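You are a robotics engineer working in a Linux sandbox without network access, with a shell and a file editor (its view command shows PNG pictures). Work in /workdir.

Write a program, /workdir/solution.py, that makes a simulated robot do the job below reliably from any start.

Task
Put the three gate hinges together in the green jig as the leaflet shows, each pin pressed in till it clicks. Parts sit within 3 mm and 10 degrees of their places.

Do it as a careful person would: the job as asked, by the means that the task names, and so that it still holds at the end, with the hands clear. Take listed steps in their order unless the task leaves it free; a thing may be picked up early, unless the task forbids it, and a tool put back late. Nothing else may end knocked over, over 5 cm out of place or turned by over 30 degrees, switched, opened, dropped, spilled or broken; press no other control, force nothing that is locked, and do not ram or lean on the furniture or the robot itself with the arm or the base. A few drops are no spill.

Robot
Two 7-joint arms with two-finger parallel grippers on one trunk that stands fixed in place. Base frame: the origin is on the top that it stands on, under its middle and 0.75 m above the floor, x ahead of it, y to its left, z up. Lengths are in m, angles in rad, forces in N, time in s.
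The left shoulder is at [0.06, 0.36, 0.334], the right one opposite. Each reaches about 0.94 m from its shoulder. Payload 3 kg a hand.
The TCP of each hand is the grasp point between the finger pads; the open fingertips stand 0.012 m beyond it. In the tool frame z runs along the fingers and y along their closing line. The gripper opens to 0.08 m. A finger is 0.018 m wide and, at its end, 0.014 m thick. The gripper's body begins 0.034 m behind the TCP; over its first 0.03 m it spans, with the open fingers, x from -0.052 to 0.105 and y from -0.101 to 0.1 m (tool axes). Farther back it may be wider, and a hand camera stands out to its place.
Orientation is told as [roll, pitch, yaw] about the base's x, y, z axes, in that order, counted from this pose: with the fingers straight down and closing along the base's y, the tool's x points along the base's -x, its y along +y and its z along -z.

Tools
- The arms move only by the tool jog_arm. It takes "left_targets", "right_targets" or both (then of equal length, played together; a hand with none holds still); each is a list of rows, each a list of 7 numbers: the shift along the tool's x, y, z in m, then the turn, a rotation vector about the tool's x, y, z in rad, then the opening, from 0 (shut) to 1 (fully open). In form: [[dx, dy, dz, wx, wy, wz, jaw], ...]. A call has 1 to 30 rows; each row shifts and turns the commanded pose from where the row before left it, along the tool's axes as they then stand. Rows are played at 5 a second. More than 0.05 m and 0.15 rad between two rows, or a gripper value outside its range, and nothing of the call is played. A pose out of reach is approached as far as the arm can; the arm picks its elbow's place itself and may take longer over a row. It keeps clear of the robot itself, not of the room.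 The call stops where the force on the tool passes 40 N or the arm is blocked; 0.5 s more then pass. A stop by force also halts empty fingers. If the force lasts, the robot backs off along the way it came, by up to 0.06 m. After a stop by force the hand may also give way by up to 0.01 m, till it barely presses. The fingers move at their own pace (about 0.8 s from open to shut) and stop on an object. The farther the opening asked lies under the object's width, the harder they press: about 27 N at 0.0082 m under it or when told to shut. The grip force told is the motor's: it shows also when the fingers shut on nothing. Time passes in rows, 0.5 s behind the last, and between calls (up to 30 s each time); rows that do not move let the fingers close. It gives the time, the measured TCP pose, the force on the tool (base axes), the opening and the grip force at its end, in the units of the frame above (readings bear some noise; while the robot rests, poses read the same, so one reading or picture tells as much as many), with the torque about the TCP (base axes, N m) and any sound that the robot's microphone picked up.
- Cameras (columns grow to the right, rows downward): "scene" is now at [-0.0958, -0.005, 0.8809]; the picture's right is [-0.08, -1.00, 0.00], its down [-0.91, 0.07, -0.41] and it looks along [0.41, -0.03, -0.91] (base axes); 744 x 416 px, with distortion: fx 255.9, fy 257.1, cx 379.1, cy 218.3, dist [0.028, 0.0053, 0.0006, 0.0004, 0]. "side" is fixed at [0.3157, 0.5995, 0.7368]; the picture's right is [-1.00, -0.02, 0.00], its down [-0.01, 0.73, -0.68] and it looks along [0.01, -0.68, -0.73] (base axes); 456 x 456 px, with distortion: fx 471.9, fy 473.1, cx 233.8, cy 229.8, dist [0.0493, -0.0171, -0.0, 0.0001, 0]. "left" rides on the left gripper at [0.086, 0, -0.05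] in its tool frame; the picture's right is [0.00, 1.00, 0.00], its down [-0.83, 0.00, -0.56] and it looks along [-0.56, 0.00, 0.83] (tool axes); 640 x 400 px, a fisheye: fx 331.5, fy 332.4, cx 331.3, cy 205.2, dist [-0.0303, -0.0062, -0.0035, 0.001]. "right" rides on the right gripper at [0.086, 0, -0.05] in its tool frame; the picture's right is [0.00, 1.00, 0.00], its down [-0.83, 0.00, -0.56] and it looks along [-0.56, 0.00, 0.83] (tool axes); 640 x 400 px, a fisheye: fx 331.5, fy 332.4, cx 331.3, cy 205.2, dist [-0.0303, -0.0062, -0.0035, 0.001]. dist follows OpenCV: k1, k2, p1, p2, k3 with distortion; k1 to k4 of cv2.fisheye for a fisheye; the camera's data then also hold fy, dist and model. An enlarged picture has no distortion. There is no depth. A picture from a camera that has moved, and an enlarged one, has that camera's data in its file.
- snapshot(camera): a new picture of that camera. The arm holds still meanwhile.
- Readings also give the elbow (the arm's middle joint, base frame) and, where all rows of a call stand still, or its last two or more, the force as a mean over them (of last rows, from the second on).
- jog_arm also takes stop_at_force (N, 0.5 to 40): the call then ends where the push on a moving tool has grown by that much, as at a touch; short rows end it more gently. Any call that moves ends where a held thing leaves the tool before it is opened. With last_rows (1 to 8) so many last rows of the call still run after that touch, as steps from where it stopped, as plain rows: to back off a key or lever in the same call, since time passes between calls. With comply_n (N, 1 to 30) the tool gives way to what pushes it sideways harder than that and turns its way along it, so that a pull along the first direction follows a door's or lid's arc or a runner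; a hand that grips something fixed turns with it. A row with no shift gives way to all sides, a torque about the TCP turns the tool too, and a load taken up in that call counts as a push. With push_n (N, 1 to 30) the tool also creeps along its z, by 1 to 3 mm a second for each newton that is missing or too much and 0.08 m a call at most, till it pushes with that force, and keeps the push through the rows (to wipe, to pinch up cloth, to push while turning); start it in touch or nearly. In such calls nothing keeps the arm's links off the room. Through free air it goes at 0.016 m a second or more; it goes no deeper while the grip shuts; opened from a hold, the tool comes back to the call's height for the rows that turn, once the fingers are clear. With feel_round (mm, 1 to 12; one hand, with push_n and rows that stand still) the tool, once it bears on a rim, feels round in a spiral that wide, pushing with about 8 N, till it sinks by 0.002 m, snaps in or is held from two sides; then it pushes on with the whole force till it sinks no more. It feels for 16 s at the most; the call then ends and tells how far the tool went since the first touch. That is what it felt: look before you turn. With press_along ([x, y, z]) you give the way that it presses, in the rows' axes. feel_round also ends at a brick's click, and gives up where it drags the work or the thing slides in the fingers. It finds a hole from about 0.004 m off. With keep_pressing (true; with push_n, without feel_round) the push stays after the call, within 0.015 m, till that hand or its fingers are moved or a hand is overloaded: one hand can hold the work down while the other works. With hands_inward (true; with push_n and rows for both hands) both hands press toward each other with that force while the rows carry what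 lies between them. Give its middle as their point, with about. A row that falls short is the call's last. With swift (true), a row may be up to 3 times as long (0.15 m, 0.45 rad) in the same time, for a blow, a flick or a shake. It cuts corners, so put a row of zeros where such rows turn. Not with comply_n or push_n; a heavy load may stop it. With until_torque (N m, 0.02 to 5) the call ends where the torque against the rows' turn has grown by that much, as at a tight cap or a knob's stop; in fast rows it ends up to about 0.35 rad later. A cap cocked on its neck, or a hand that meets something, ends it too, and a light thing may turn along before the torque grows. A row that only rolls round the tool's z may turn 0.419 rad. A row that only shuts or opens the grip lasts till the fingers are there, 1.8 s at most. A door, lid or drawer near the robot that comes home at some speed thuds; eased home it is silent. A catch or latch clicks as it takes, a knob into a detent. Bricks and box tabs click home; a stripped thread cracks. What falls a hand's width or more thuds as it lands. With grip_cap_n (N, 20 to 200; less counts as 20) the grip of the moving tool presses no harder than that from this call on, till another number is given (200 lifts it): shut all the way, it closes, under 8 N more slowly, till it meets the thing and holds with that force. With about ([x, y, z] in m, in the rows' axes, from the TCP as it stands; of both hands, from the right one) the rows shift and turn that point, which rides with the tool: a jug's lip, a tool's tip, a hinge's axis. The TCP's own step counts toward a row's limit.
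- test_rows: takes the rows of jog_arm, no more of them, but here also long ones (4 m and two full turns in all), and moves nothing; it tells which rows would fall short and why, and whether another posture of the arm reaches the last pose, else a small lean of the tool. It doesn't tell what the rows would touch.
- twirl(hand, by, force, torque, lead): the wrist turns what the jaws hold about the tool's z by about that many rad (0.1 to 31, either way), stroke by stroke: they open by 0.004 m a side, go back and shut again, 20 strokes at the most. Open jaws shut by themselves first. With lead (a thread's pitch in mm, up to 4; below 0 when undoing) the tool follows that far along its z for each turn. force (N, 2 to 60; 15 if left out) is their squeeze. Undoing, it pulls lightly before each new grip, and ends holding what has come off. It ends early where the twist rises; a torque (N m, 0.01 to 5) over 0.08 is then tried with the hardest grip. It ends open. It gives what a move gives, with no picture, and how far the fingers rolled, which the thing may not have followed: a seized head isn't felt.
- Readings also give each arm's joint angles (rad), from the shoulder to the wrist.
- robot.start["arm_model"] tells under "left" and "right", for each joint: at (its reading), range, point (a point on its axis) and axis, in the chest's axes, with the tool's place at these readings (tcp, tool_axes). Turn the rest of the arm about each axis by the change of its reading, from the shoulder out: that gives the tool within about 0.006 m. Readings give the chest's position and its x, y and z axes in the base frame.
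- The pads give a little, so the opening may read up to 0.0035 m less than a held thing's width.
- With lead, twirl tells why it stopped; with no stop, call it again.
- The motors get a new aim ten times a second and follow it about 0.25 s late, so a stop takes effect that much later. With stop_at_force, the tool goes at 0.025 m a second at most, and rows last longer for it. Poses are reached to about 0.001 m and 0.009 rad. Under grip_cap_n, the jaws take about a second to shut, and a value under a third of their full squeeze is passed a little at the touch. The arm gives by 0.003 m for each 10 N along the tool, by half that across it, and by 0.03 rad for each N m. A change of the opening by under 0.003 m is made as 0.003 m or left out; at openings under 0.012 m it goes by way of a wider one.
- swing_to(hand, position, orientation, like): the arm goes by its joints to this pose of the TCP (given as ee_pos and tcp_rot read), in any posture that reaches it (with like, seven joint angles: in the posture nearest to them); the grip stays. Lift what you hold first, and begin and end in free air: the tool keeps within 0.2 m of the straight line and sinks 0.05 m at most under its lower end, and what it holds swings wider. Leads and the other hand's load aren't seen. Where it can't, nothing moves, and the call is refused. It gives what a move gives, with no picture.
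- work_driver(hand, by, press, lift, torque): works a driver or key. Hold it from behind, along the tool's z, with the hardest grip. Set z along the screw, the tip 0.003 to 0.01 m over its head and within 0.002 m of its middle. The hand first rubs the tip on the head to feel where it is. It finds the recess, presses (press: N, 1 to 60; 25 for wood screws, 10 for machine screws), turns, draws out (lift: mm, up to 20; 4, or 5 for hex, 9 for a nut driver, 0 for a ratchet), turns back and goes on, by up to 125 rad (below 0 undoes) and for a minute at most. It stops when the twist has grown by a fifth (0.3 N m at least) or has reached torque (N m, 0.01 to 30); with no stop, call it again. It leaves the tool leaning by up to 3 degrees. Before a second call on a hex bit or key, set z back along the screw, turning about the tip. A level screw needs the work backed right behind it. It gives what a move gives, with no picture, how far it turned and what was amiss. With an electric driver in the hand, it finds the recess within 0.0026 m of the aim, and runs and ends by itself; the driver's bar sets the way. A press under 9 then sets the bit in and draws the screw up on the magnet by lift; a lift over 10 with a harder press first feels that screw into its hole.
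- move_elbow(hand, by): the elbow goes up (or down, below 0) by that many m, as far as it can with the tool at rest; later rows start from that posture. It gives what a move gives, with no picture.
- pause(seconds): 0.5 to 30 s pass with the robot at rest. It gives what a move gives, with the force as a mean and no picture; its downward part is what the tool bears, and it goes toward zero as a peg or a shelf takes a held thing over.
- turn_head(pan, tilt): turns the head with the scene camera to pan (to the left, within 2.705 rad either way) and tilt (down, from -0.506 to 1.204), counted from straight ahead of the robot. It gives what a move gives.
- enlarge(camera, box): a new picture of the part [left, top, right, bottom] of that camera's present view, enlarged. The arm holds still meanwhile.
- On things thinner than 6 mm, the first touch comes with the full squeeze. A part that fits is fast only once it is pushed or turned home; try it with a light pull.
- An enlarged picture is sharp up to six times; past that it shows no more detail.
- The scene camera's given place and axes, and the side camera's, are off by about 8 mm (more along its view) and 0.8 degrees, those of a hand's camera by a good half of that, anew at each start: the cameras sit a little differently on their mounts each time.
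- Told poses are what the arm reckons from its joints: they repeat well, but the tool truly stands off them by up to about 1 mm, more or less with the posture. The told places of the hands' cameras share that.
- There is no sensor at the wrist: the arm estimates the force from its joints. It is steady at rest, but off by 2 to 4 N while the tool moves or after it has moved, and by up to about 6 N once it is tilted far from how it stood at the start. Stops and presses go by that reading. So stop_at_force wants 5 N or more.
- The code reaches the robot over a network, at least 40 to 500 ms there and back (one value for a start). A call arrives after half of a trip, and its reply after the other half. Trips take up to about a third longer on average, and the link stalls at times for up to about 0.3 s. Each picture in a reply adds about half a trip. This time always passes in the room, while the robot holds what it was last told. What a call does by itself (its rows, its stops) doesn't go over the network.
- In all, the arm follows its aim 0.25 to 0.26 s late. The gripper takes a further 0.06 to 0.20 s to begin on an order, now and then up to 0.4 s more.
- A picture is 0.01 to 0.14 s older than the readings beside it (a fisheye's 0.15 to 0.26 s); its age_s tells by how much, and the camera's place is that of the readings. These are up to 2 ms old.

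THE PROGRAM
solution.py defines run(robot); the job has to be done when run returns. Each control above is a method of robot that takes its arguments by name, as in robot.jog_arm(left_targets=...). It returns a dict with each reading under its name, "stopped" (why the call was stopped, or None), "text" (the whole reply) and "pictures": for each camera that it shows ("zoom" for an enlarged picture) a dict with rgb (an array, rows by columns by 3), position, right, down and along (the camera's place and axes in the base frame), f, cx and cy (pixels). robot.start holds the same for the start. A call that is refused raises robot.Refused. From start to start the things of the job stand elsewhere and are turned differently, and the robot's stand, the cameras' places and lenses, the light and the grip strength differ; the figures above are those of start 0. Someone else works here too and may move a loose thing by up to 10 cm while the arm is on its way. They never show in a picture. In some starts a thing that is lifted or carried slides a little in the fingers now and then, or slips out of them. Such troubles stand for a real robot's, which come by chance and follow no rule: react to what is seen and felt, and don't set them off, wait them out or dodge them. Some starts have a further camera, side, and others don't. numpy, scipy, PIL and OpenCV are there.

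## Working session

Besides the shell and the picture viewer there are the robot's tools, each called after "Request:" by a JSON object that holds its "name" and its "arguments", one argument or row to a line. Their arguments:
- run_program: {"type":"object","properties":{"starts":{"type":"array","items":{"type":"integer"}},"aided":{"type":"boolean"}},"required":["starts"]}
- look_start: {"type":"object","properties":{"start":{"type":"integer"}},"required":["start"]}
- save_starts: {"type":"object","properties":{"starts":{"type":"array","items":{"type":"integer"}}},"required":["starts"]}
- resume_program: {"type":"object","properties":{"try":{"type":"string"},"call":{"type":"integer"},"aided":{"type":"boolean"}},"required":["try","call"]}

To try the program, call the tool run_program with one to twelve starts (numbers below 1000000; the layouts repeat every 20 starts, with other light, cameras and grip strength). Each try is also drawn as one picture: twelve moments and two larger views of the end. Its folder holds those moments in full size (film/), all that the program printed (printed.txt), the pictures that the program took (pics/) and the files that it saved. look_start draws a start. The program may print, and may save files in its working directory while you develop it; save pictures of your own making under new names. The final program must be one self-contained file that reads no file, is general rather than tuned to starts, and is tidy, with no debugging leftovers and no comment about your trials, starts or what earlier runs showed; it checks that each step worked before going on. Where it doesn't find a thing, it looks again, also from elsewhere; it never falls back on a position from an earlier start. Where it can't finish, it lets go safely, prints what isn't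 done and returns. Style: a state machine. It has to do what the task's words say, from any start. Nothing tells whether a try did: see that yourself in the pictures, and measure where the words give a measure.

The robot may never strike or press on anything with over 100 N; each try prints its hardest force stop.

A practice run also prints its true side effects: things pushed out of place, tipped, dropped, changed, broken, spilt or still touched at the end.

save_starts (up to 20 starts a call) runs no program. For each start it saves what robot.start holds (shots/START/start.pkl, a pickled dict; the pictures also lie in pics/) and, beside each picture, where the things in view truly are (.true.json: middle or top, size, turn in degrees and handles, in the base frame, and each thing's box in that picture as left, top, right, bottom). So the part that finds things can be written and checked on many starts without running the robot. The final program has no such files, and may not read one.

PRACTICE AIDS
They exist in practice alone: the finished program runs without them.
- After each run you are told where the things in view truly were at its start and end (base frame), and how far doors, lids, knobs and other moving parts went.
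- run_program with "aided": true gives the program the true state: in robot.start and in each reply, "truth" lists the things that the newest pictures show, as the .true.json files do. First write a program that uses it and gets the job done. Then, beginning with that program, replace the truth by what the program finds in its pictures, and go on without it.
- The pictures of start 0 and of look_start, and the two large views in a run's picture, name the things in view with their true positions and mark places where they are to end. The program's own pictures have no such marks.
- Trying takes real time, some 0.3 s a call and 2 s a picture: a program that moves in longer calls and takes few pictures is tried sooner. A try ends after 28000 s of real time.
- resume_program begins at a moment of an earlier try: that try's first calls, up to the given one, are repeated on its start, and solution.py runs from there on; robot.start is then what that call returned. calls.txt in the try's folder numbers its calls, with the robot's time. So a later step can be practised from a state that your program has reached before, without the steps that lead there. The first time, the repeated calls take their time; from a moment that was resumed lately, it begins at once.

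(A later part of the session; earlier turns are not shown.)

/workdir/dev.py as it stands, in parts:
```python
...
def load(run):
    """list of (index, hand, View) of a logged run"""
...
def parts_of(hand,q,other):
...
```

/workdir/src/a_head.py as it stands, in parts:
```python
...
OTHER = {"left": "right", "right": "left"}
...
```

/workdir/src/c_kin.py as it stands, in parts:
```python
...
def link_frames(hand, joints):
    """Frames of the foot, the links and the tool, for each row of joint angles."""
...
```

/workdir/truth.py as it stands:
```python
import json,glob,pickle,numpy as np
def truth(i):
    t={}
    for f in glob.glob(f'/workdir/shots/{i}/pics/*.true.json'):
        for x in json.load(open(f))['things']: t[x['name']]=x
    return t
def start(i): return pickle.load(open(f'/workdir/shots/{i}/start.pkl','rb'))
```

```bash
cd /workdir && sed -n '/=====/,$p' runs/011_start0/printed.txt > /tmp/p.txt; grep -c REFUSED /tmp/p.txt; grep -v 'swing_to [lr] \|pause' /tmp/p.txt | grep -v REFUSED | sed -n '1,22p;/small pin/,/medium pin/p' | cut -c1-330; grep 'miss\|SEATED\|pressed' /tmp/p.txt | cut -c1-70 | tail -22; sed -n '/small washer/,$p' /tmp/p.txt | cut -c1-200 | head -24
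```

```text
100
===== small lower leaf
  [60] 88s jog_arm r  p[0.4754, -0.36, 0.5418] r[0.002, -0.042, -0.002] F[0.7, 0.0, -1.2] w0.035 
# stored [-0.3 -0.6 -0.5 | 0.1 -0.0 0.3] q 0.73
  [66] 100s jog_arm r {'stop_at_force': 8} p[0.2089, 0.1488, 0.0438] r[0.002, 0.001, -2.967] F[2.0, -1.2, -0.8] w0.035 
# stored [0.0 0.2 0.4 | 0.0 -0.0 -0.1] q 0.63
# grip miss [-0.1 0.6 1.0 | 0.1 0.1 0.2]
  [68] 102s jog_arm r  p[0.209, 0.1489, 0.044] r[0.002, 0.002, -2.958] F[1.4, -0.7, -0.2] w0.021 
  [69] 104s jog_arm r  p[0.2084, 0.149, 0.0934] r[0.002, 0.0, -2.958] F[1.2, -0.5, -2.2] w0.021 
# held [-0.7 0.4 0.4 | -0.2 -0.5 -0.6] q 0.64 at [-0.5 -0.2 -0.5 | 0.0 0.0 0.0]
# held [0.5 0.1 -0.2 | 0.1 0.3 -0.1] q 0.59 at [-0.2 -0.1 -0.6 | 0.0 0.0 0.0]
# jig [-0.4 0.2 0.0 | 0.0 -0.0 -0.2] q 0.70
  [75] 112s jog_arm r  p[0.214, -0.0171, 0.067] r[0.0, 0.005, -1.686] F[0.8, -1.1, -1.6] w0.021 
# above miss [-0.7 -0.1 -0.4 | 0.0 0.1 -0.0]
  [76] 115s jog_arm r {'stop_at_force': 10} p[0.2149, -0.017, 0.0449] r[0.0, 0.005, -1.686] F[-0.4, 0.5, -1.6] w0.021 stopped in row 6 (right hand): the force on the tool changed by as much as was asked; the commanded pose now lies on the row's line, as far along as the tool got
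# in miss [0.2 0.0 -0.5 | 0.0 0.1 -0.0]
  [78] 116s jog_arm r  p[0.2149, -0.017, 0.0447] r[0.0, 0.007, -1.686] F[-0.7, 0.2, -0.1] w0.031 
  [79] 118s jog_arm r  p[0.2146, -0.0176, 0.0827] r[0.009, 0.007, -1.686] F[1.1, -0.5, -2.5] w0.031 
# SEATED [0.4 0.1 -0.5 | 0.0 0.1 0.1] q 0.60 {'name': 'small lower leaf', 'centre': [0.222, 0.003, 0.033], 'size': [0.021, 0.063, 0.042], 'yaw': -21.0, 'tilt': 0, 'foot_top_z': [0.012, 0.054]}
===== medium lower leaf
  [81] 120s jog_arm r  p[0.2145, -0.0174, 0.0832] r[0.009, 0.007, -1.686] F[0.4, -0.8, -2.4] w0.038 
# stored [-0.1 0.0 -0.1 | -0.0 0.0 0.3] q 0.67
  [86] 130s jog_arm r {'stop_at_force': 8} p[0.2202, 0.2895, 0.0516] r[-0.005, 0.0, 3.061] F[0.7, -0.5, 0.1] w0.038 
===== small pin
  [123] 185s jog_arm l  p[0.476, 0.3599, 0.5417] r[0.0, -0.042, 0.002] F[-1.0, -0.4, -0.4] w0.0259 
# stored [0.5 0.4 -0.0 | 0.0 -0.0 0.0] q 0.83
  [131] 203s jog_arm l {'stop_at_force': 8} p[0.3021, -0.3767, 0.0564] r[0.002, -0.002, -1.238] F[-0.1, -0.5, 0.9] w0.0259 
# stored [0.2 0.0 -0.0 | 0.1 0.0 0.0] q 0.69
# grip miss [-0.4 0.1 0.5 | 0.1 0.1 -0.1]
  [133] 205s jog_arm l  p[0.3021, -0.3767, 0.0567] r[-0.007, 0.001, -1.237] F[-0.2, -0.3, 1.2] w0.0116 
  [134] 207s jog_arm l  p[0.3015, -0.3766, 0.1064] r[-0.007, 0.001, -1.237] F[-1.5, -1.7, -2.1] w0.0116 
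# held [-0.1 0.1 0.4 | 0.5 -0.1 0.0] q 0.78 at [0.1 0.0 0.2 | 0.0 0.0 0.0]
# swing_to was refused: it found no way there; nothing moved
# held [0.0 -0.0 0.1 | 0.1 0.1 0.0] q 0.74 at [0.1 0.0 0.2 | 0.0 0.0 0.0]
# jig [0.2 0.1 0.1 | 0.0 0.0 0.0] q 0.68
# base small lower leaf [0.3 0.5 0.0 | -0.2 -0.1 0.1] q 0.75
  [149] 221s jog_arm l  p[0.2156, -0.0167, 0.106] r[0.002, 0.002, -0.888] F[-0.9, -1.6, 0.7] w0.0113 
# above miss [0.1 0.0 -0.3 | 0.1 0.0 -0.1]
  [150] 224s jog_arm l {'stop_at_force': 10} p[0.2154, -0.017, 0.0833] r[-0.003, -0.005, -0.888] F[-0.9, -2.2, -1.8] w0.0113 stopped in row 8 (left hand): the force on the tool changed by as much as was asked; the commanded pose now lies on the row's line, as far along as the tool got
# in miss [-0.1 -0.3 9.0 | -0.4 0.0 -0.1]
  [152] 227s jog_arm l {'push_n': 28} p[0.2161, -0.0185, 0.0779] r[-0.004, -0.01, -0.888] F[-2.5, 3.8, 29.2] w0.0113 heard: snap
# pressed [0.6 -1.8 3.6 | -0.6 -0.1 -0.1]
  [154] 230s jog_arm l  p[0.2161, -0.0186, 0.078] r[-0.005, -0.01, -0.888] F[-0.4, -1.1, 0.6] w0.0223 
  [155] 232s jog_arm l  p[0.215, -0.0154, 0.1114] r[0.003, 0.009, -0.88] F[0.2, -1.2, -0.3] w0.0223 
# SEATED [-0.4 -0.8 4.1 | 0.2 0.1 -0.0] q 0.79 {'name': 'small hinge pin', 'centre': [0.215, -0.018, 0.058], 'size': [0.012, 0.012, 0.052], 'yaw': 8.0, 'tilt': 0, 'foot_top_z': [0.032, 0.084]}
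===== medium pin
# above miss [0.1 -0.4 0.1 | 0.2 -0.3 0.1]
# in miss [0.3 -0.3 -0.2 | 0.1 0.2 0.0]
# SEATED [0.3 -0.1 -0.4 | 0.1 0.2 -0.2] q 0.68 {'name': 'medium lower 
# grip miss [-0.4 -0.3 0.1 | 0.0 0.0 0.0]
# above miss [-0.5 0.4 -0.1 | -0.1 0.1 -0.0]
# in miss [-0.1 -0.3 -0.7 | -0.1 0.1 -0.0]
# SEATED [0.1 -0.0 -1.1 | 0.2 0.1 -0.4] q 0.54 {'name': 'large lower l
# grip miss [-0.4 0.1 0.5 | 0.1 0.1 -0.1]
# above miss [0.1 0.0 -0.3 | 0.1 0.0 -0.1]
# in miss [-0.1 -0.3 9.0 | -0.4 0.0 -0.1]
# pressed [0.6 -1.8 3.6 | -0.6 -0.1 -0.1]
# SEATED [-0.4 -0.8 4.1 | 0.2 0.1 -0.0] q 0.79 {'name': 'small hinge p
# grip miss [0.4 0.7 0.1 | -0.1 -0.1 0.1]
# above miss [0.1 -0.2 -0.6 | -0.1 -0.0 0.1]
# in miss [-0.7 0.2 8.5 | 0.4 -0.0 -0.0]
# pressed [1.2 -3.9 3.6 | 0.1 -0.3 0.1]
# SEATED [0.1 -0.6 4.1 | 0.5 0.3 -0.0] q 0.78 {'name': 'medium hinge p
# grip miss [-0.4 0.2 0.1 | 0.0 0.2 0.1]
# above miss [-0.0 -0.2 0.1 | -0.1 -0.0 0.2]
# in miss [0.2 -0.7 8.0 | -0.2 -0.1 0.2]
# pressed [0.7 -1.6 3.3 | -0.5 -0.1 0.3]
# SEATED [0.2 -0.5 3.6 | 0.5 0.1 0.0] q 0.82 {'name': 'large hinge pin
===== small washer
  [214] 310s jog_arm l  p[0.3734, -0.0762, 0.124] r[0.019, 0.014, -1.243] F[-0.4, -0.6, 0.0] w0.0343 
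  [215] swing_to REFUSED it found no way there; nothing moved {'position': [0.211, -0.421, 0.08], 'like': [1.252, 1.214, 0.277, 0.801, -0.284, 1.154, -2.738]}
  [216] 312s swing_to l  p[0.3438, -0.2338, 0.1179] r[0.003, 0.031, -2.293] F[0.1, -0.6, 0.4] w0.0343 dq 0.01 
  [217] swing_to REFUSED it found no way there; nothing moved {'position': [0.211, -0.421, 0.08], 'like': [1.252, 1.214, 0.277, 0.801, -0.284, 1.154, -2.738]}
  [218] 315s swing_to l  p[0.3056, -0.3147, 0.1091] r[-0.009, 0.019, -2.922] F[-0.1, -0.9, 0.0] w0.0343 dq 0.01 
  [219] swing_to REFUSED it found no way there; nothing moved {'position': [0.211, -0.421, 0.08], 'like': [1.252, 1.214, 0.277, 0.801, -0.284, 1.154, -2.738]}
  [220] 316s swing_to l  p[0.2798, -0.3537, 0.1026] r[-0.007, 0.014, 3.0] F[-0.1, -1.5, 0.3] w0.0343 dq 0.03 
  [221] swing_to REFUSED it found no way there; nothing moved {'position': [0.211, -0.421, 0.08], 'like': [1.252, 1.214, 0.277, 0.801, -0.284, 1.154, -2.738]}
  [222] swing_to REFUSED it found no way there; nothing moved {'position': [0.262, -0.376, 0.098], 'like': [1.16, 0.987, 0.224, 1.167, -0.232, 1.01, -2.111]}
  [223] 318s swing_to l  p[0.2705, -0.3654, 0.1002] r[-0.004, 0.012, 2.878] F[-0.5, -1.1, -0.4] w0.0343 dq 0.05 
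  [224] swing_to REFUSED it found no way there; nothing moved {'position': [0.211, -0.421, 0.08], 'like': [1.252, 1.214, 0.277, 0.801, -0.284, 1.154, -2.738]}
  [225] swing_to REFUSED it found no way there; nothing moved {'position': [0.253, -0.386, 0.095], 'like': [1.175, 1.025, 0.233, 1.106, -0.241, 1.034, -2.216]}
  [226] swing_to REFUSED it found no way there; nothing moved {'position': [0.262, -0.376, 0.098], 'like': [1.16, 0.987, 0.224, 1.167, -0.232, 1.01, -2.111]}
# swing_to was refused: it found no way there; nothing moved
  [227] 321s swing_to l  p[0.3307, -0.3674, 0.0488] r[-0.058, -0.054, 2.838] F[-0.6, -0.8, -0.2] w0.0343 dq 0.02 
  [228] swing_to REFUSED it found no way there; nothing moved {'position': [0.211, -0.421, 0.08], 'like': [1.037, 1.363, 0.868, 0.759, -0.893, 1.281, -2.589]}
  [229] 323s swing_to l  p[0.2862, -0.387, 0.055] r[-0.039, -0.047, 2.571] F[-0.1, -1.8, 0.3] w0.0343 dq 0.03 
  [230] swing_to REFUSED it found no way there; nothing moved {'position': [0.211, -0.421, 0.08], 'like': [1.037, 1.363, 0.868, 0.759, -0.893, 1.281, -2.589]}
  [231] 325s swing_to l  p[0.2614, -0.398, 0.0613] r[-0.024, -0.04, 2.414] F[0.1, -2.0, -0.3] w0.0343 dq 0.01 
  [232] swing_to REFUSED it found no way there; nothing moved {'position': [0.211, -0.421, 0.08], 'like': [1.037, 1.363, 0.868, 0.759, -0.893, 1.281, -2.589]}
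  [233] 326s swing_to l  p[0.2472, -0.4053, 0.0662] r[-0.014, -0.033, 2.319] F[-1.4, -1.2, 0.0] w0.0343 dq 0.05 
  [234] swing_to REFUSED it found no way there; nothing moved {'position': [0.211, -0.421, 0.08], 'like': [1.037, 1.363, 0.868, 0.759, -0.893, 1.281, -2.589]}
  [235] swing_to REFUSED it found no way there; nothing moved {'position': [0.238, -0.409, 0.069], 'like': [1.026, 1.344, 0.775, 0.768, -0.796, 1.268, -2.462]}
```

```bash
cd /workdir && cat > t4.py <<'EOF'
from dev import *
import sys
L=pickle.load(open(f'runs/{sys.argv[1]}/log.pkl','rb')); last=L[0][2]; seen=set()
for i,(n,k,r) in enumerate(L):
    if n=='swing_to':
        h=k['hand']; a=np.array(last[h+'_joint angles']); b=np.array(k['like']); o=last[OTHER[h]+'_joint angles']
        s=parts_of(h,np.linspace(a,b,11),o); step=np.abs(b-a).max(); arms=float(s.split('arms ')[1].split()[0]); own=float(s.split()[1])
        if ('refused' in r and (step<.15 or i<214)) or ('refused' not in r and min(arms,own)<float(sys.argv[2])): print(i,h[0],'REF' if 'refused' in r else 'ok ','step %.2f'%step,b.round(1),s.split(' fix1')[0],s.split('fix2')[1].split('fix3')[0])
    if 'left_ee_pos' in r: last=r
EOF
python3 t4.py 011_start0 70 | head -70
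```

```text
82 r ok  step 1.80 [ 0.7  0.6  0.6  1.7 -0.8  0.7 -1.6] self 104 (2-5 @0) arms 51 (7-1 @7) fix0 51 (8 @0)  70 (5 @1) 
83 r ok  step 0.29 [ 0.6  0.9  0.8  1.7 -0.8  0.9 -1.3] self 170 (5-8 @10) arms 38 (5-1 @10) fix0 217 (8 @10)  167 (5 @10) 
91 r ok  step 2.02 [ 0.5  0.1  0.6  2.5 -0.   0.2 -3.3] self 143 (2-5 @10) arms 38 (5-1 @0) fix0 207 (8 @10)  125 (5 @8) 
104 r ok  step 1.47 [ 1.3  0.5  0.   2.  -0.   0.6 -1.7] self 128 (2-5 @0) arms 42 (5-1 @10) fix0 152 (8 @0)  100 (3 @10) 
112 r ok  step 0.63 [ 0.9  0.2  0.3  2.3  0.3  0.2 -2.3] self 168 (2-5 @10) arms 43 (5-1 @0) fix0 166 (8 @0)  101 (3 @0) 
127 l ok  step 0.84 [0.8 0.3 0.4 1.8 0.1 0.7 0. ] self 153 (5-8 @0) arms 65 (7-8 @8) fix0 241 (0 @0)  170 (4 @10) 
136 l REF step 0.47 [ 1.2  0.7  0.1  1.5 -0.1  0.8 -0.1] self 197 (5-8 @0) arms 37 (8-1 @10) fix0 241 (0 @0)  75 (4 @0) 
138 l REF step 0.31 [ 1.2  0.7  0.1  1.5 -0.1  0.8 -0.1] self 201 (5-8 @0) arms 37 (8-1 @10) fix0 241 (0 @0)  76 (4 @0) 
139 l ok  step 0.09 [ 1.2  0.9  0.1  1.3 -0.   0.9 -0. ] self 201 (5-8 @0) arms 59 (8-1 @10) fix0 241 (0 @0)  76 (4 @0) 
140 l REF step 0.22 [ 1.2  0.7  0.1  1.5 -0.1  0.8 -0.1] self 204 (5-8 @0) arms 37 (8-1 @10) fix0 241 (0 @0)  76 (4 @0) 
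141 l REF step 0.06 [ 1.2  0.8  0.1  1.4 -0.1  0.9 -0. ] self 204 (5-8 @0) arms 52 (8-1 @10) fix0 241 (0 @0)  76 (4 @0) 
142 l REF step 0.02 [ 1.2  0.8  0.1  1.3 -0.   0.9 -0. ] self 204 (5-8 @0) arms 57 (8-1 @10) fix0 241 (0 @0)  76 (4 @0) 
143 l REF step 1.38 [ 1.2  0.  -0.   2.7  0.   0.4  0.3] self 118 (2-5 @10) arms 57 (8-1 @1) fix0 99 (8 @10)  76 (4 @0) 
144 l ok  step 0.46 [ 1.2  0.6  0.   1.8 -0.   0.8  0.1] self 204 (5-8 @0) arms 57 (8-1 @2) fix0 227 (8 @10)  76 (4 @0) 
145 l ok  step 0.93 [ 1.2  0.  -0.   2.7  0.   0.4  0.3] self 118 (2-5 @10) arms 66 (8-1 @0) fix0 99 (8 @10)  98 (4 @0) 
158 l ok  step 1.86 [ 1.3  1.2  0.1  0.8 -0.1  1.   0.1] self 118 (2-5 @0) arms 66 (8-1 @6) fix0 92 (8 @0)  60 (4 @10) 
166 l REF step 0.51 [ 1.3  0.8  0.   1.4 -0.1  0.7  0. ] self 203 (5-8 @0) arms 43 (8-1 @10) fix0 240 (4 @0)  62 (4 @0) 
167 l REF step 0.17 [ 1.3  1.1  0.1  1.  -0.1  0.9  0.1] self 203 (5-8 @0) arms 71 (8-1 @10) fix0 240 (4 @0)  62 (4 @0) 
169 l REF step 0.47 [ 1.3  0.8  0.   1.4 -0.1  0.7  0. ] self 203 (5-8 @0) arms 43 (8-1 @10) fix0 241 (0 @0)  62 (4 @0) 
170 l REF step 0.15 [ 1.3  1.   0.1  1.  -0.1  0.9  0.1] self 203 (5-8 @0) arms 69 (8-1 @10) fix0 241 (0 @0)  62 (4 @0) 
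172 l REF step 0.42 [ 1.3  0.8  0.   1.4 -0.1  0.7  0. ] self 204 (5-8 @0) arms 43 (8-1 @10) fix0 241 (0 @0)  63 (4 @0) 
173 l REF step 0.13 [ 1.3  1.   0.1  1.1 -0.1  0.8  0.1] self 204 (5-8 @0) arms 67 (8-1 @10) fix0 241 (0 @0)  63 (4 @0) 
175 l REF step 0.39 [ 1.3  0.8  0.   1.4 -0.1  0.7  0. ] self 205 (5-8 @0) arms 43 (8-1 @10) fix0 241 (0 @0)  63 (4 @0) 
176 l REF step 0.14 [ 1.3  1.   0.1  1.1 -0.1  0.8  0.1] self 205 (5-8 @0) arms 63 (8-1 @10) fix0 241 (0 @0)  63 (4 @0) 
177 l REF step 0.05 [ 1.3  1.1  0.1  1.  -0.1  0.9  0.1] self 205 (5-8 @0) arms 71 (8-1 @10) fix0 241 (0 @0)  63 (4 @0) 
178 l REF step 0.03 [ 1.3  1.1  0.1  1.  -0.1  0.9  0.1] self 205 (5-8 @0) arms 73 (8-1 @10) fix0 241 (0 @0)  63 (4 @10) 
179 l ok  step 0.47 [ 1.1  0.8  0.2  1.4 -0.1  0.6 -0.1] self 205 (5-8 @0) arms 61 (8-1 @10) fix0 241 (0 @0)  63 (4 @0) 
180 l ok  step 1.17 [ 0.8  0.1  0.2  2.6  0.   0.2 -0.2] self 130 (2-5 @10) arms 60 (8-1 @0) fix0 148 (8 @10)  98 (4 @0) 
220 l ok  step 0.30 [ 1.1  0.9  0.2  1.3 -0.2  1.  -1.9] self 168 (5-8 @10) arms 62 (7-1 @10) fix0 241 (0 @0)  96 (4 @10) 
223 l ok  step 0.12 [ 1.1  0.9  0.2  1.2 -0.2  1.  -2. ] self 167 (5-8 @10) arms 55 (7-1 @10) fix0 241 (0 @0)  90 (4 @10) 
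226 l REF step 0.13 [ 1.2  1.   0.2  1.2 -0.2  1.  -2.1] self 166 (5-8 @6) arms 49 (7-1 @10) fix0 241 (0 @0)  84 (4 @10) 
227 l ok  step 0.42 [ 1.   1.3  0.5  0.8 -0.5  1.2 -2.1] self 154 (5-8 @10) arms 53 (7-1 @0) fix0 238 (4 @10)  96 (4 @0) 
231 l ok  step 0.10 [ 1.   1.3  0.7  0.8 -0.7  1.3 -2.4] self 157 (5-8 @0) arms 64 (7-1 @10) fix0 216 (3 @10)  103 (4 @10) 
233 l ok  step 0.06 [ 1.   1.3  0.7  0.8 -0.8  1.3 -2.4] self 159 (5-8 @0) arms 55 (7-1 @10) fix0 210 (3 @10)  101 (4 @10) 
235 l REF step 0.08 [ 1.   1.3  0.8  0.8 -0.8  1.3 -2.5] self 162 (5-8 @0) arms 50 (7-1 @10) fix0 206 (3 @10)  96 (4 @0) 
236 l ok  step 0.07 [ 1.   1.3  0.8  0.8 -0.8  1.3 -2.4] self 161 (5-8 @10) arms 52 (7-1 @10) fix0 208 (3 @10)  96 (4 @0) 
237 l REF step 0.14 [ 1.   1.4  0.9  0.8 -0.9  1.3 -2.6] self 161 (5-8 @0) arms 37 (7-1 @10) fix0 195 (3 @10)  94 (4 @10) 
238 l REF step 0.04 [ 1.   1.3  0.8  0.8 -0.8  1.3 -2.5] self 161 (5-8 @0) arms 47 (7-1 @10) fix0 204 (3 @10)  98 (4 @10) 
239 l REF step 0.02 [ 1.   1.3  0.8  0.8 -0.8  1.3 -2.5] self 161 (5-8 @0) arms 50 (7-1 @10) fix0 206 (3 @10)  99 (4 @10) 
241 r REF step 0.10 [-0.1 -0.4  0.1  2.   0.   1.6 -0. ] self 157 (5-8 @10) arms 53 (1-7 @0) fix0 241 (0 @0)  212 (3 @10) 
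242 r REF step 0.02 [-0.  -0.4  0.   2.   0.   1.6 -0. ] self 157 (5-8 @10) arms 53 (1-7 @0) fix0 241 (0 @0)  214 (2 @0) 
243 r REF step 0.01 [-0.  -0.4  0.   2.   0.   1.6 -0. ] self 157 (5-8 @10) arms 53 (1-7 @0) fix0 241 (0 @0)  214 (2 @0) 
244 l ok  step 0.52 [ 1.   1.1  0.3  0.9 -0.7  0.9 -1.9] self 161 (5-8 @0) arms 53 (7-1 @0) fix0 207 (3 @0)  99 (4 @0) 
252 l REF step 0.09 [ 1.3  1.2 -0.   0.8 -0.1  1.1 -1.6] self 165 (5-8 @7) arms 63 (7-1 @10) fix0 232 (4 @10)  48 (4 @10) 
255 l REF step 0.12 [ 1.3  1.2 -0.   0.8 -0.1  1.1 -1.6] self 165 (5-8 @10) arms 56 (7-1 @10) fix0 229 (4 @10)  42 (4 @10) 
256 l REF step 0.08 [ 1.3  1.2 -0.   0.8 -0.1  1.1 -1.6] self 165 (5-8 @10) arms 63 (7-1 @10) fix0 232 (4 @10)  48 (4 @10) 
258 r REF step 0.10 [-0.1 -0.4  0.1  2.   0.   1.6 -0. ] self 157 (5-8 @10) arms 69 (1-7 @0) fix0 241 (0 @0)  212 (3 @10) 
259 r ok  step 0.02 [-0.  -0.4  0.   2.   0.   1.6 -0. ] self 157 (5-8 @10) arms 69 (1-7 @0) fix0 241 (0 @0)  214 (2 @0) 
261 r REF step 0.11 [-0.1 -0.4  0.1  2.   0.   1.6 -0. ] self 157 (5-8 @0) arms 69 (1-7 @0) fix0 241 (0 @0)  211 (3 @10) 
262 r REF step 0.05 [-0.1 -0.4  0.1  2.   0.   1.6 -0. ] self 157 (5-8 @0) arms 69 (1-7 @0) fix0 241 (0 @0)  214 (2 @0) 
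263 r REF step 0.04 [-0.  -0.4  0.   2.   0.   1.6 -0. ] self 157 (5-8 @0) arms 69 (1-7 @0) fix0 241 (0 @0)  214 (2 @0) 
265 r REF step 0.10 [-0.1 -0.4  0.1  2.  -0.   1.6  0. ] self 157 (5-8 @0) arms 69 (1-7 @0) fix0 241 (0 @0)  212 (3 @10) 
266 r ok  step 0.02 [-0.  -0.4  0.   2.  -0.   1.6  0. ] self 157 (5-8 @0) arms 69 (1-7 @0) fix0 241 (0 @0)  214 (2 @0) 
268 r REF step 0.11 [-0.1 -0.4  0.1  2.  -0.   1.6  0. ] self 157 (5-8 @0) arms 69 (1-7 @0) fix0 241 (0 @0)  210 (3 @10) 
269 r REF step 0.05 [-0.1 -0.4  0.1  2.  -0.   1.6  0. ] self 157 (5-8 @0) arms 69 (1-7 @0) fix0 241 (0 @0)  214 (2 @0) 
270 r REF step 0.04 [-0.  -0.4  0.   2.  -0.   1.6  0. ] self 157 (5-8 @0) arms 69 (1-7 @0) fix0 241 (0 @0)  214 (2 @0) 
273 l REF step 0.11 [ 1.3  1.2  0.   0.8 -0.1  1.1 -1.7] self 163 (5-8 @10) arms 61 (7-1 @10) fix0 234 (4 @10)  53 (4 @10) 
274 l REF step 0.05 [ 1.3  1.2  0.   0.8 -0.2  1.1 -1.6] self 164 (5-8 @10) arms 65 (7-1 @10) fix0 235 (4 @10)  55 (4 @10) 
276 r REF step 0.10 [-0.1 -0.4  0.1  2.  -0.   1.6  0. ] self 157 (5-8 @0) arms 69 (1-7 @0) fix0 241 (0 @0)  212 (3 @10) 
277 r ok  step 0.02 [-0.  -0.4  0.   2.  -0.   1.6  0. ] self 157 (5-8 @0) arms 69 (1-7 @0) fix0 241 (0 @0)  214 (2 @0) 
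279 r REF step 0.11 [-0.1 -0.4  0.1  2.  -0.   1.6  0. ] self 157 (5-8 @0) arms 69 (1-7 @0) fix0 241 (0 @0)  210 (3 @10) 
280 r REF step 0.05 [-0.1 -0.4  0.1  2.  -0.   1.6  0. ] self 157 (5-8 @0) arms 69 (1-7 @0) fix0 241 (0 @0)  214 (2 @0) 
281 r REF step 0.04 [-0.  -0.4  0.   2.  -0.   1.6  0. ] self 157 (5-8 @0) arms 69 (1-7 @0) fix0 241 (0 @0)  214 (2 @0) 
282 l ok  step 3.31 [ 1.3  1.2  0.   0.8 -0.2  1.2  1.7] self 156 (5-8 @9) arms 69 (7-1 @0) fix0 217 (4 @10)  56 (4 @0) 
284 l REF step 0.05 [ 1.3  1.2  0.   0.8 -0.1  1.2  1.7] self 162 (5-8 @0) arms 67 (8-0 @10) fix0 214 (4 @0)  49 (4 @10) 
287 l REF step 0.05 [ 1.3  1.2  0.   0.8 -0.1  1.2  1.7] self 162 (5-8 @0) arms 64 (8-0 @10) fix0 214 (4 @0)  48 (4 @10) 
289 l REF step 0.15 [ 1.3  1.2  0.1  0.8 -0.2  1.1  1.8] self 163 (5-8 @0) arms 32 (8-0 @10) fix0 215 (4 @0)  35 (4 @10) 
290 l REF step 0.05 [ 1.3  1.2  0.1  0.8 -0.1  1.2  1.7] self 163 (5-8 @0) arms 61 (8-0 @10) fix0 215 (4 @0)  47 (4 @10) 
292 l REF step 0.14 [ 1.3  1.2  0.1  0.8 -0.2  1.1  1.8] self 163 (5-8 @0) arms 32 (8-0 @10) fix0 215 (4 @0)  35 (4 @10) 
293 l REF step 0.06 [ 1.3  1.2  0.1  0.8 -0.1  1.2  1.7] self 163 (5-8 @0) arms 56 (8-0 @10) fix0 215 (4 @0)  46 (4 @10) 
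```

```bash
cd /workdir && cat > t5.py <<'EOF'
from dev import *
def skel(h,q):
    f=link_frames(h,q)[0,:,:3,3]; P=[f[0],f[1],f[3],f[4],f[5],f[7],f[8]]
    return [np.linspace(a,b,25) for a,b in zip(P,P[1:])]
def dist(h,q,o):
    A,B=skel(h,q),skel(OTHER[h],o); D=np.array([[np.linalg.norm(a[:,None]-b,axis=2).min() for b in B] for a in A]); return D.min(),np.unravel_index(D.argmin(),D.shape)
def pole(h,q):
    A=skel(h,q); b=np.linspace((0,0,.09),(-.11,0,.88),50); D=[np.linalg.norm(a[:,None]-b,axis=2).min() for a in A]; return min(D),int(np.argmin(D))
rows=[]
for run in ('007_start0','009_start0','011_start0'):
  L=pickle.load(open(f'runs/{run}/log.pkl','rb')); last=L[0][2]
  for i,(n,k,r) in enumerate(L):
    if n=='swing_to':
        h=k['hand']; a=np.array(last[h+'_joint angles']); b=np.array(k['like']); o=last[OTHER[h]+'_joint angles']; step=np.abs(b-a).max()
        if 'refused' not in r or step<.06:
            W=np.linspace(a,b,9)[1:]; d=min(dist(h,q,o) for q in W); p=min(pole(h,q) for q in W); rows.append((d[0],run[:3],i,h[0],'REF' if 'refused' in r else 'ok',tuple(map(int,d[1])),'start %.3f'%dist(h,a,o)[0],'pole %.3f %d'%p))
    if 'left_ee_pos' in r: last=r
for r in sorted(rows)[:62]: print('%.3f'%r[0],*r[1:])
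EOF
python3 t5.py
```

```text
0.175 011 238 l REF (4, 0) start 0.183 pole 0.215 3
0.176 007 21 r ok (5, 0) start 0.461 pole 0.276 3
0.176 011 83 r ok (5, 0) start 0.214 pole 0.284 3
0.176 011 128 l ok (4, 5) start 0.206 pole 0.213 3
0.179 011 239 l REF (4, 0) start 0.183 pole 0.217 3
0.180 011 91 r ok (5, 0) start 0.176 pole 0.264 3
0.182 011 290 l REF (3, 0) start 0.199 pole 0.188 2
0.183 011 236 l ok (4, 0) start 0.188 pole 0.217 3
0.183 011 242 r REF (0, 4) start 0.183 pole 0.356 2
0.183 011 243 r REF (0, 4) start 0.183 pole 0.358 2
0.184 011 324 l REF (3, 0) start 0.187 pole 0.191 2
0.185 011 287 l REF (3, 0) start 0.205 pole 0.188 2
0.187 011 325 l REF (3, 0) start 0.187 pole 0.191 2
0.187 011 326 l REF (3, 0) start 0.187 pole 0.191 2
0.188 011 322 l REF (3, 0) start 0.187 pole 0.191 2
0.188 011 284 l REF (3, 0) start 0.210 pole 0.189 2
0.188 011 294 l REF (3, 0) start 0.192 pole 0.189 2
0.188 011 233 l ok (4, 0) start 0.201 pole 0.220 3
0.188 007 38 r ok (5, 0) start 0.176 pole 0.282 3
0.188 011 304 l ok (4, 0) start 0.204 pole 0.222 3
0.189 011 315 l REF (3, 0) start 0.193 pole 0.191 2
0.189 011 297 l REF (3, 0) start 0.192 pole 0.190 2
0.190 011 318 l ok (3, 0) start 0.193 pole 0.193 2
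0.191 011 295 l REF (3, 0) start 0.192 pole 0.190 2
0.192 011 298 l REF (3, 0) start 0.192 pole 0.190 2
0.192 011 299 l REF (3, 0) start 0.192 pole 0.190 2
0.193 011 308 l ok (4, 0) start 0.187 pole 0.219 2
0.193 011 291 l ok (3, 0) start 0.199 pole 0.191 2
0.193 011 312 l ok (3, 0) start 0.218 pole 0.193 2
0.194 011 274 l REF (3, 0) start 0.197 pole 0.195 2
0.195 011 300 l ok (3, 0) start 0.192 pole 0.195 2
0.196 011 253 l ok (3, 0) start 0.204 pole 0.194 2
0.197 011 259 r ok (0, 3) start 0.197 pole 0.356 2
0.197 011 262 r REF (0, 3) start 0.197 pole 0.353 2
0.197 011 263 r REF (0, 3) start 0.197 pole 0.354 2
0.197 011 266 r ok (0, 3) start 0.197 pole 0.356 2
0.197 011 269 r REF (0, 3) start 0.197 pole 0.353 2
0.197 011 270 r REF (0, 3) start 0.197 pole 0.354 2
0.197 011 277 r ok (0, 3) start 0.197 pole 0.356 2
0.197 011 280 r REF (0, 3) start 0.197 pole 0.353 2
0.197 011 281 r REF (0, 3) start 0.197 pole 0.354 2
0.197 011 177 l REF (4, 0) start 0.198 pole 0.204 3
0.197 011 178 l REF (4, 0) start 0.198 pole 0.204 3
0.198 011 244 l ok (4, 0) start 0.183 pole 0.226 3
0.198 011 174 l ok (4, 0) start 0.200 pole 0.203 3
0.199 011 282 l ok (3, 0) start 0.197 pole 0.197 2
0.199 011 288 l ok (3, 0) start 0.205 pole 0.193 2
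0.200 011 171 l ok (4, 0) start 0.201 pole 0.202 2
0.201 011 158 l ok (3, 0) start 0.376 pole 0.200 2
0.202 011 168 l ok (3, 0) start 0.203 pole 0.202 2
0.202 011 231 l ok (4, 0) start 0.224 pole 0.225 3
0.202 011 179 l ok (4, 0) start 0.198 pole 0.208 3
0.204 011 223 l ok (4, 0) start 0.215 pole 0.228 3
0.204 011 250 l ok (3, 0) start 0.231 pole 0.199 2
0.205 011 285 l ok (3, 0) start 0.210 pole 0.195 2
0.206 011 127 l ok (5, 5) start 0.637 pole 0.283 3
0.206 011 302 l ok (4, 0) start 0.236 pole 0.229 3
0.207 011 227 l ok (4, 0) start 0.204 pole 0.235 3
0.208 011 141 l REF (4, 0) start 0.210 pole 0.217 3
0.208 011 82 r ok (5, 0) start 0.407 pole 0.223 5
0.209 011 104 r ok (5, 0) start 0.417 pole 0.205 3
0.210 011 142 l REF (4, 0) start 0.210 pole 0.217 3
```

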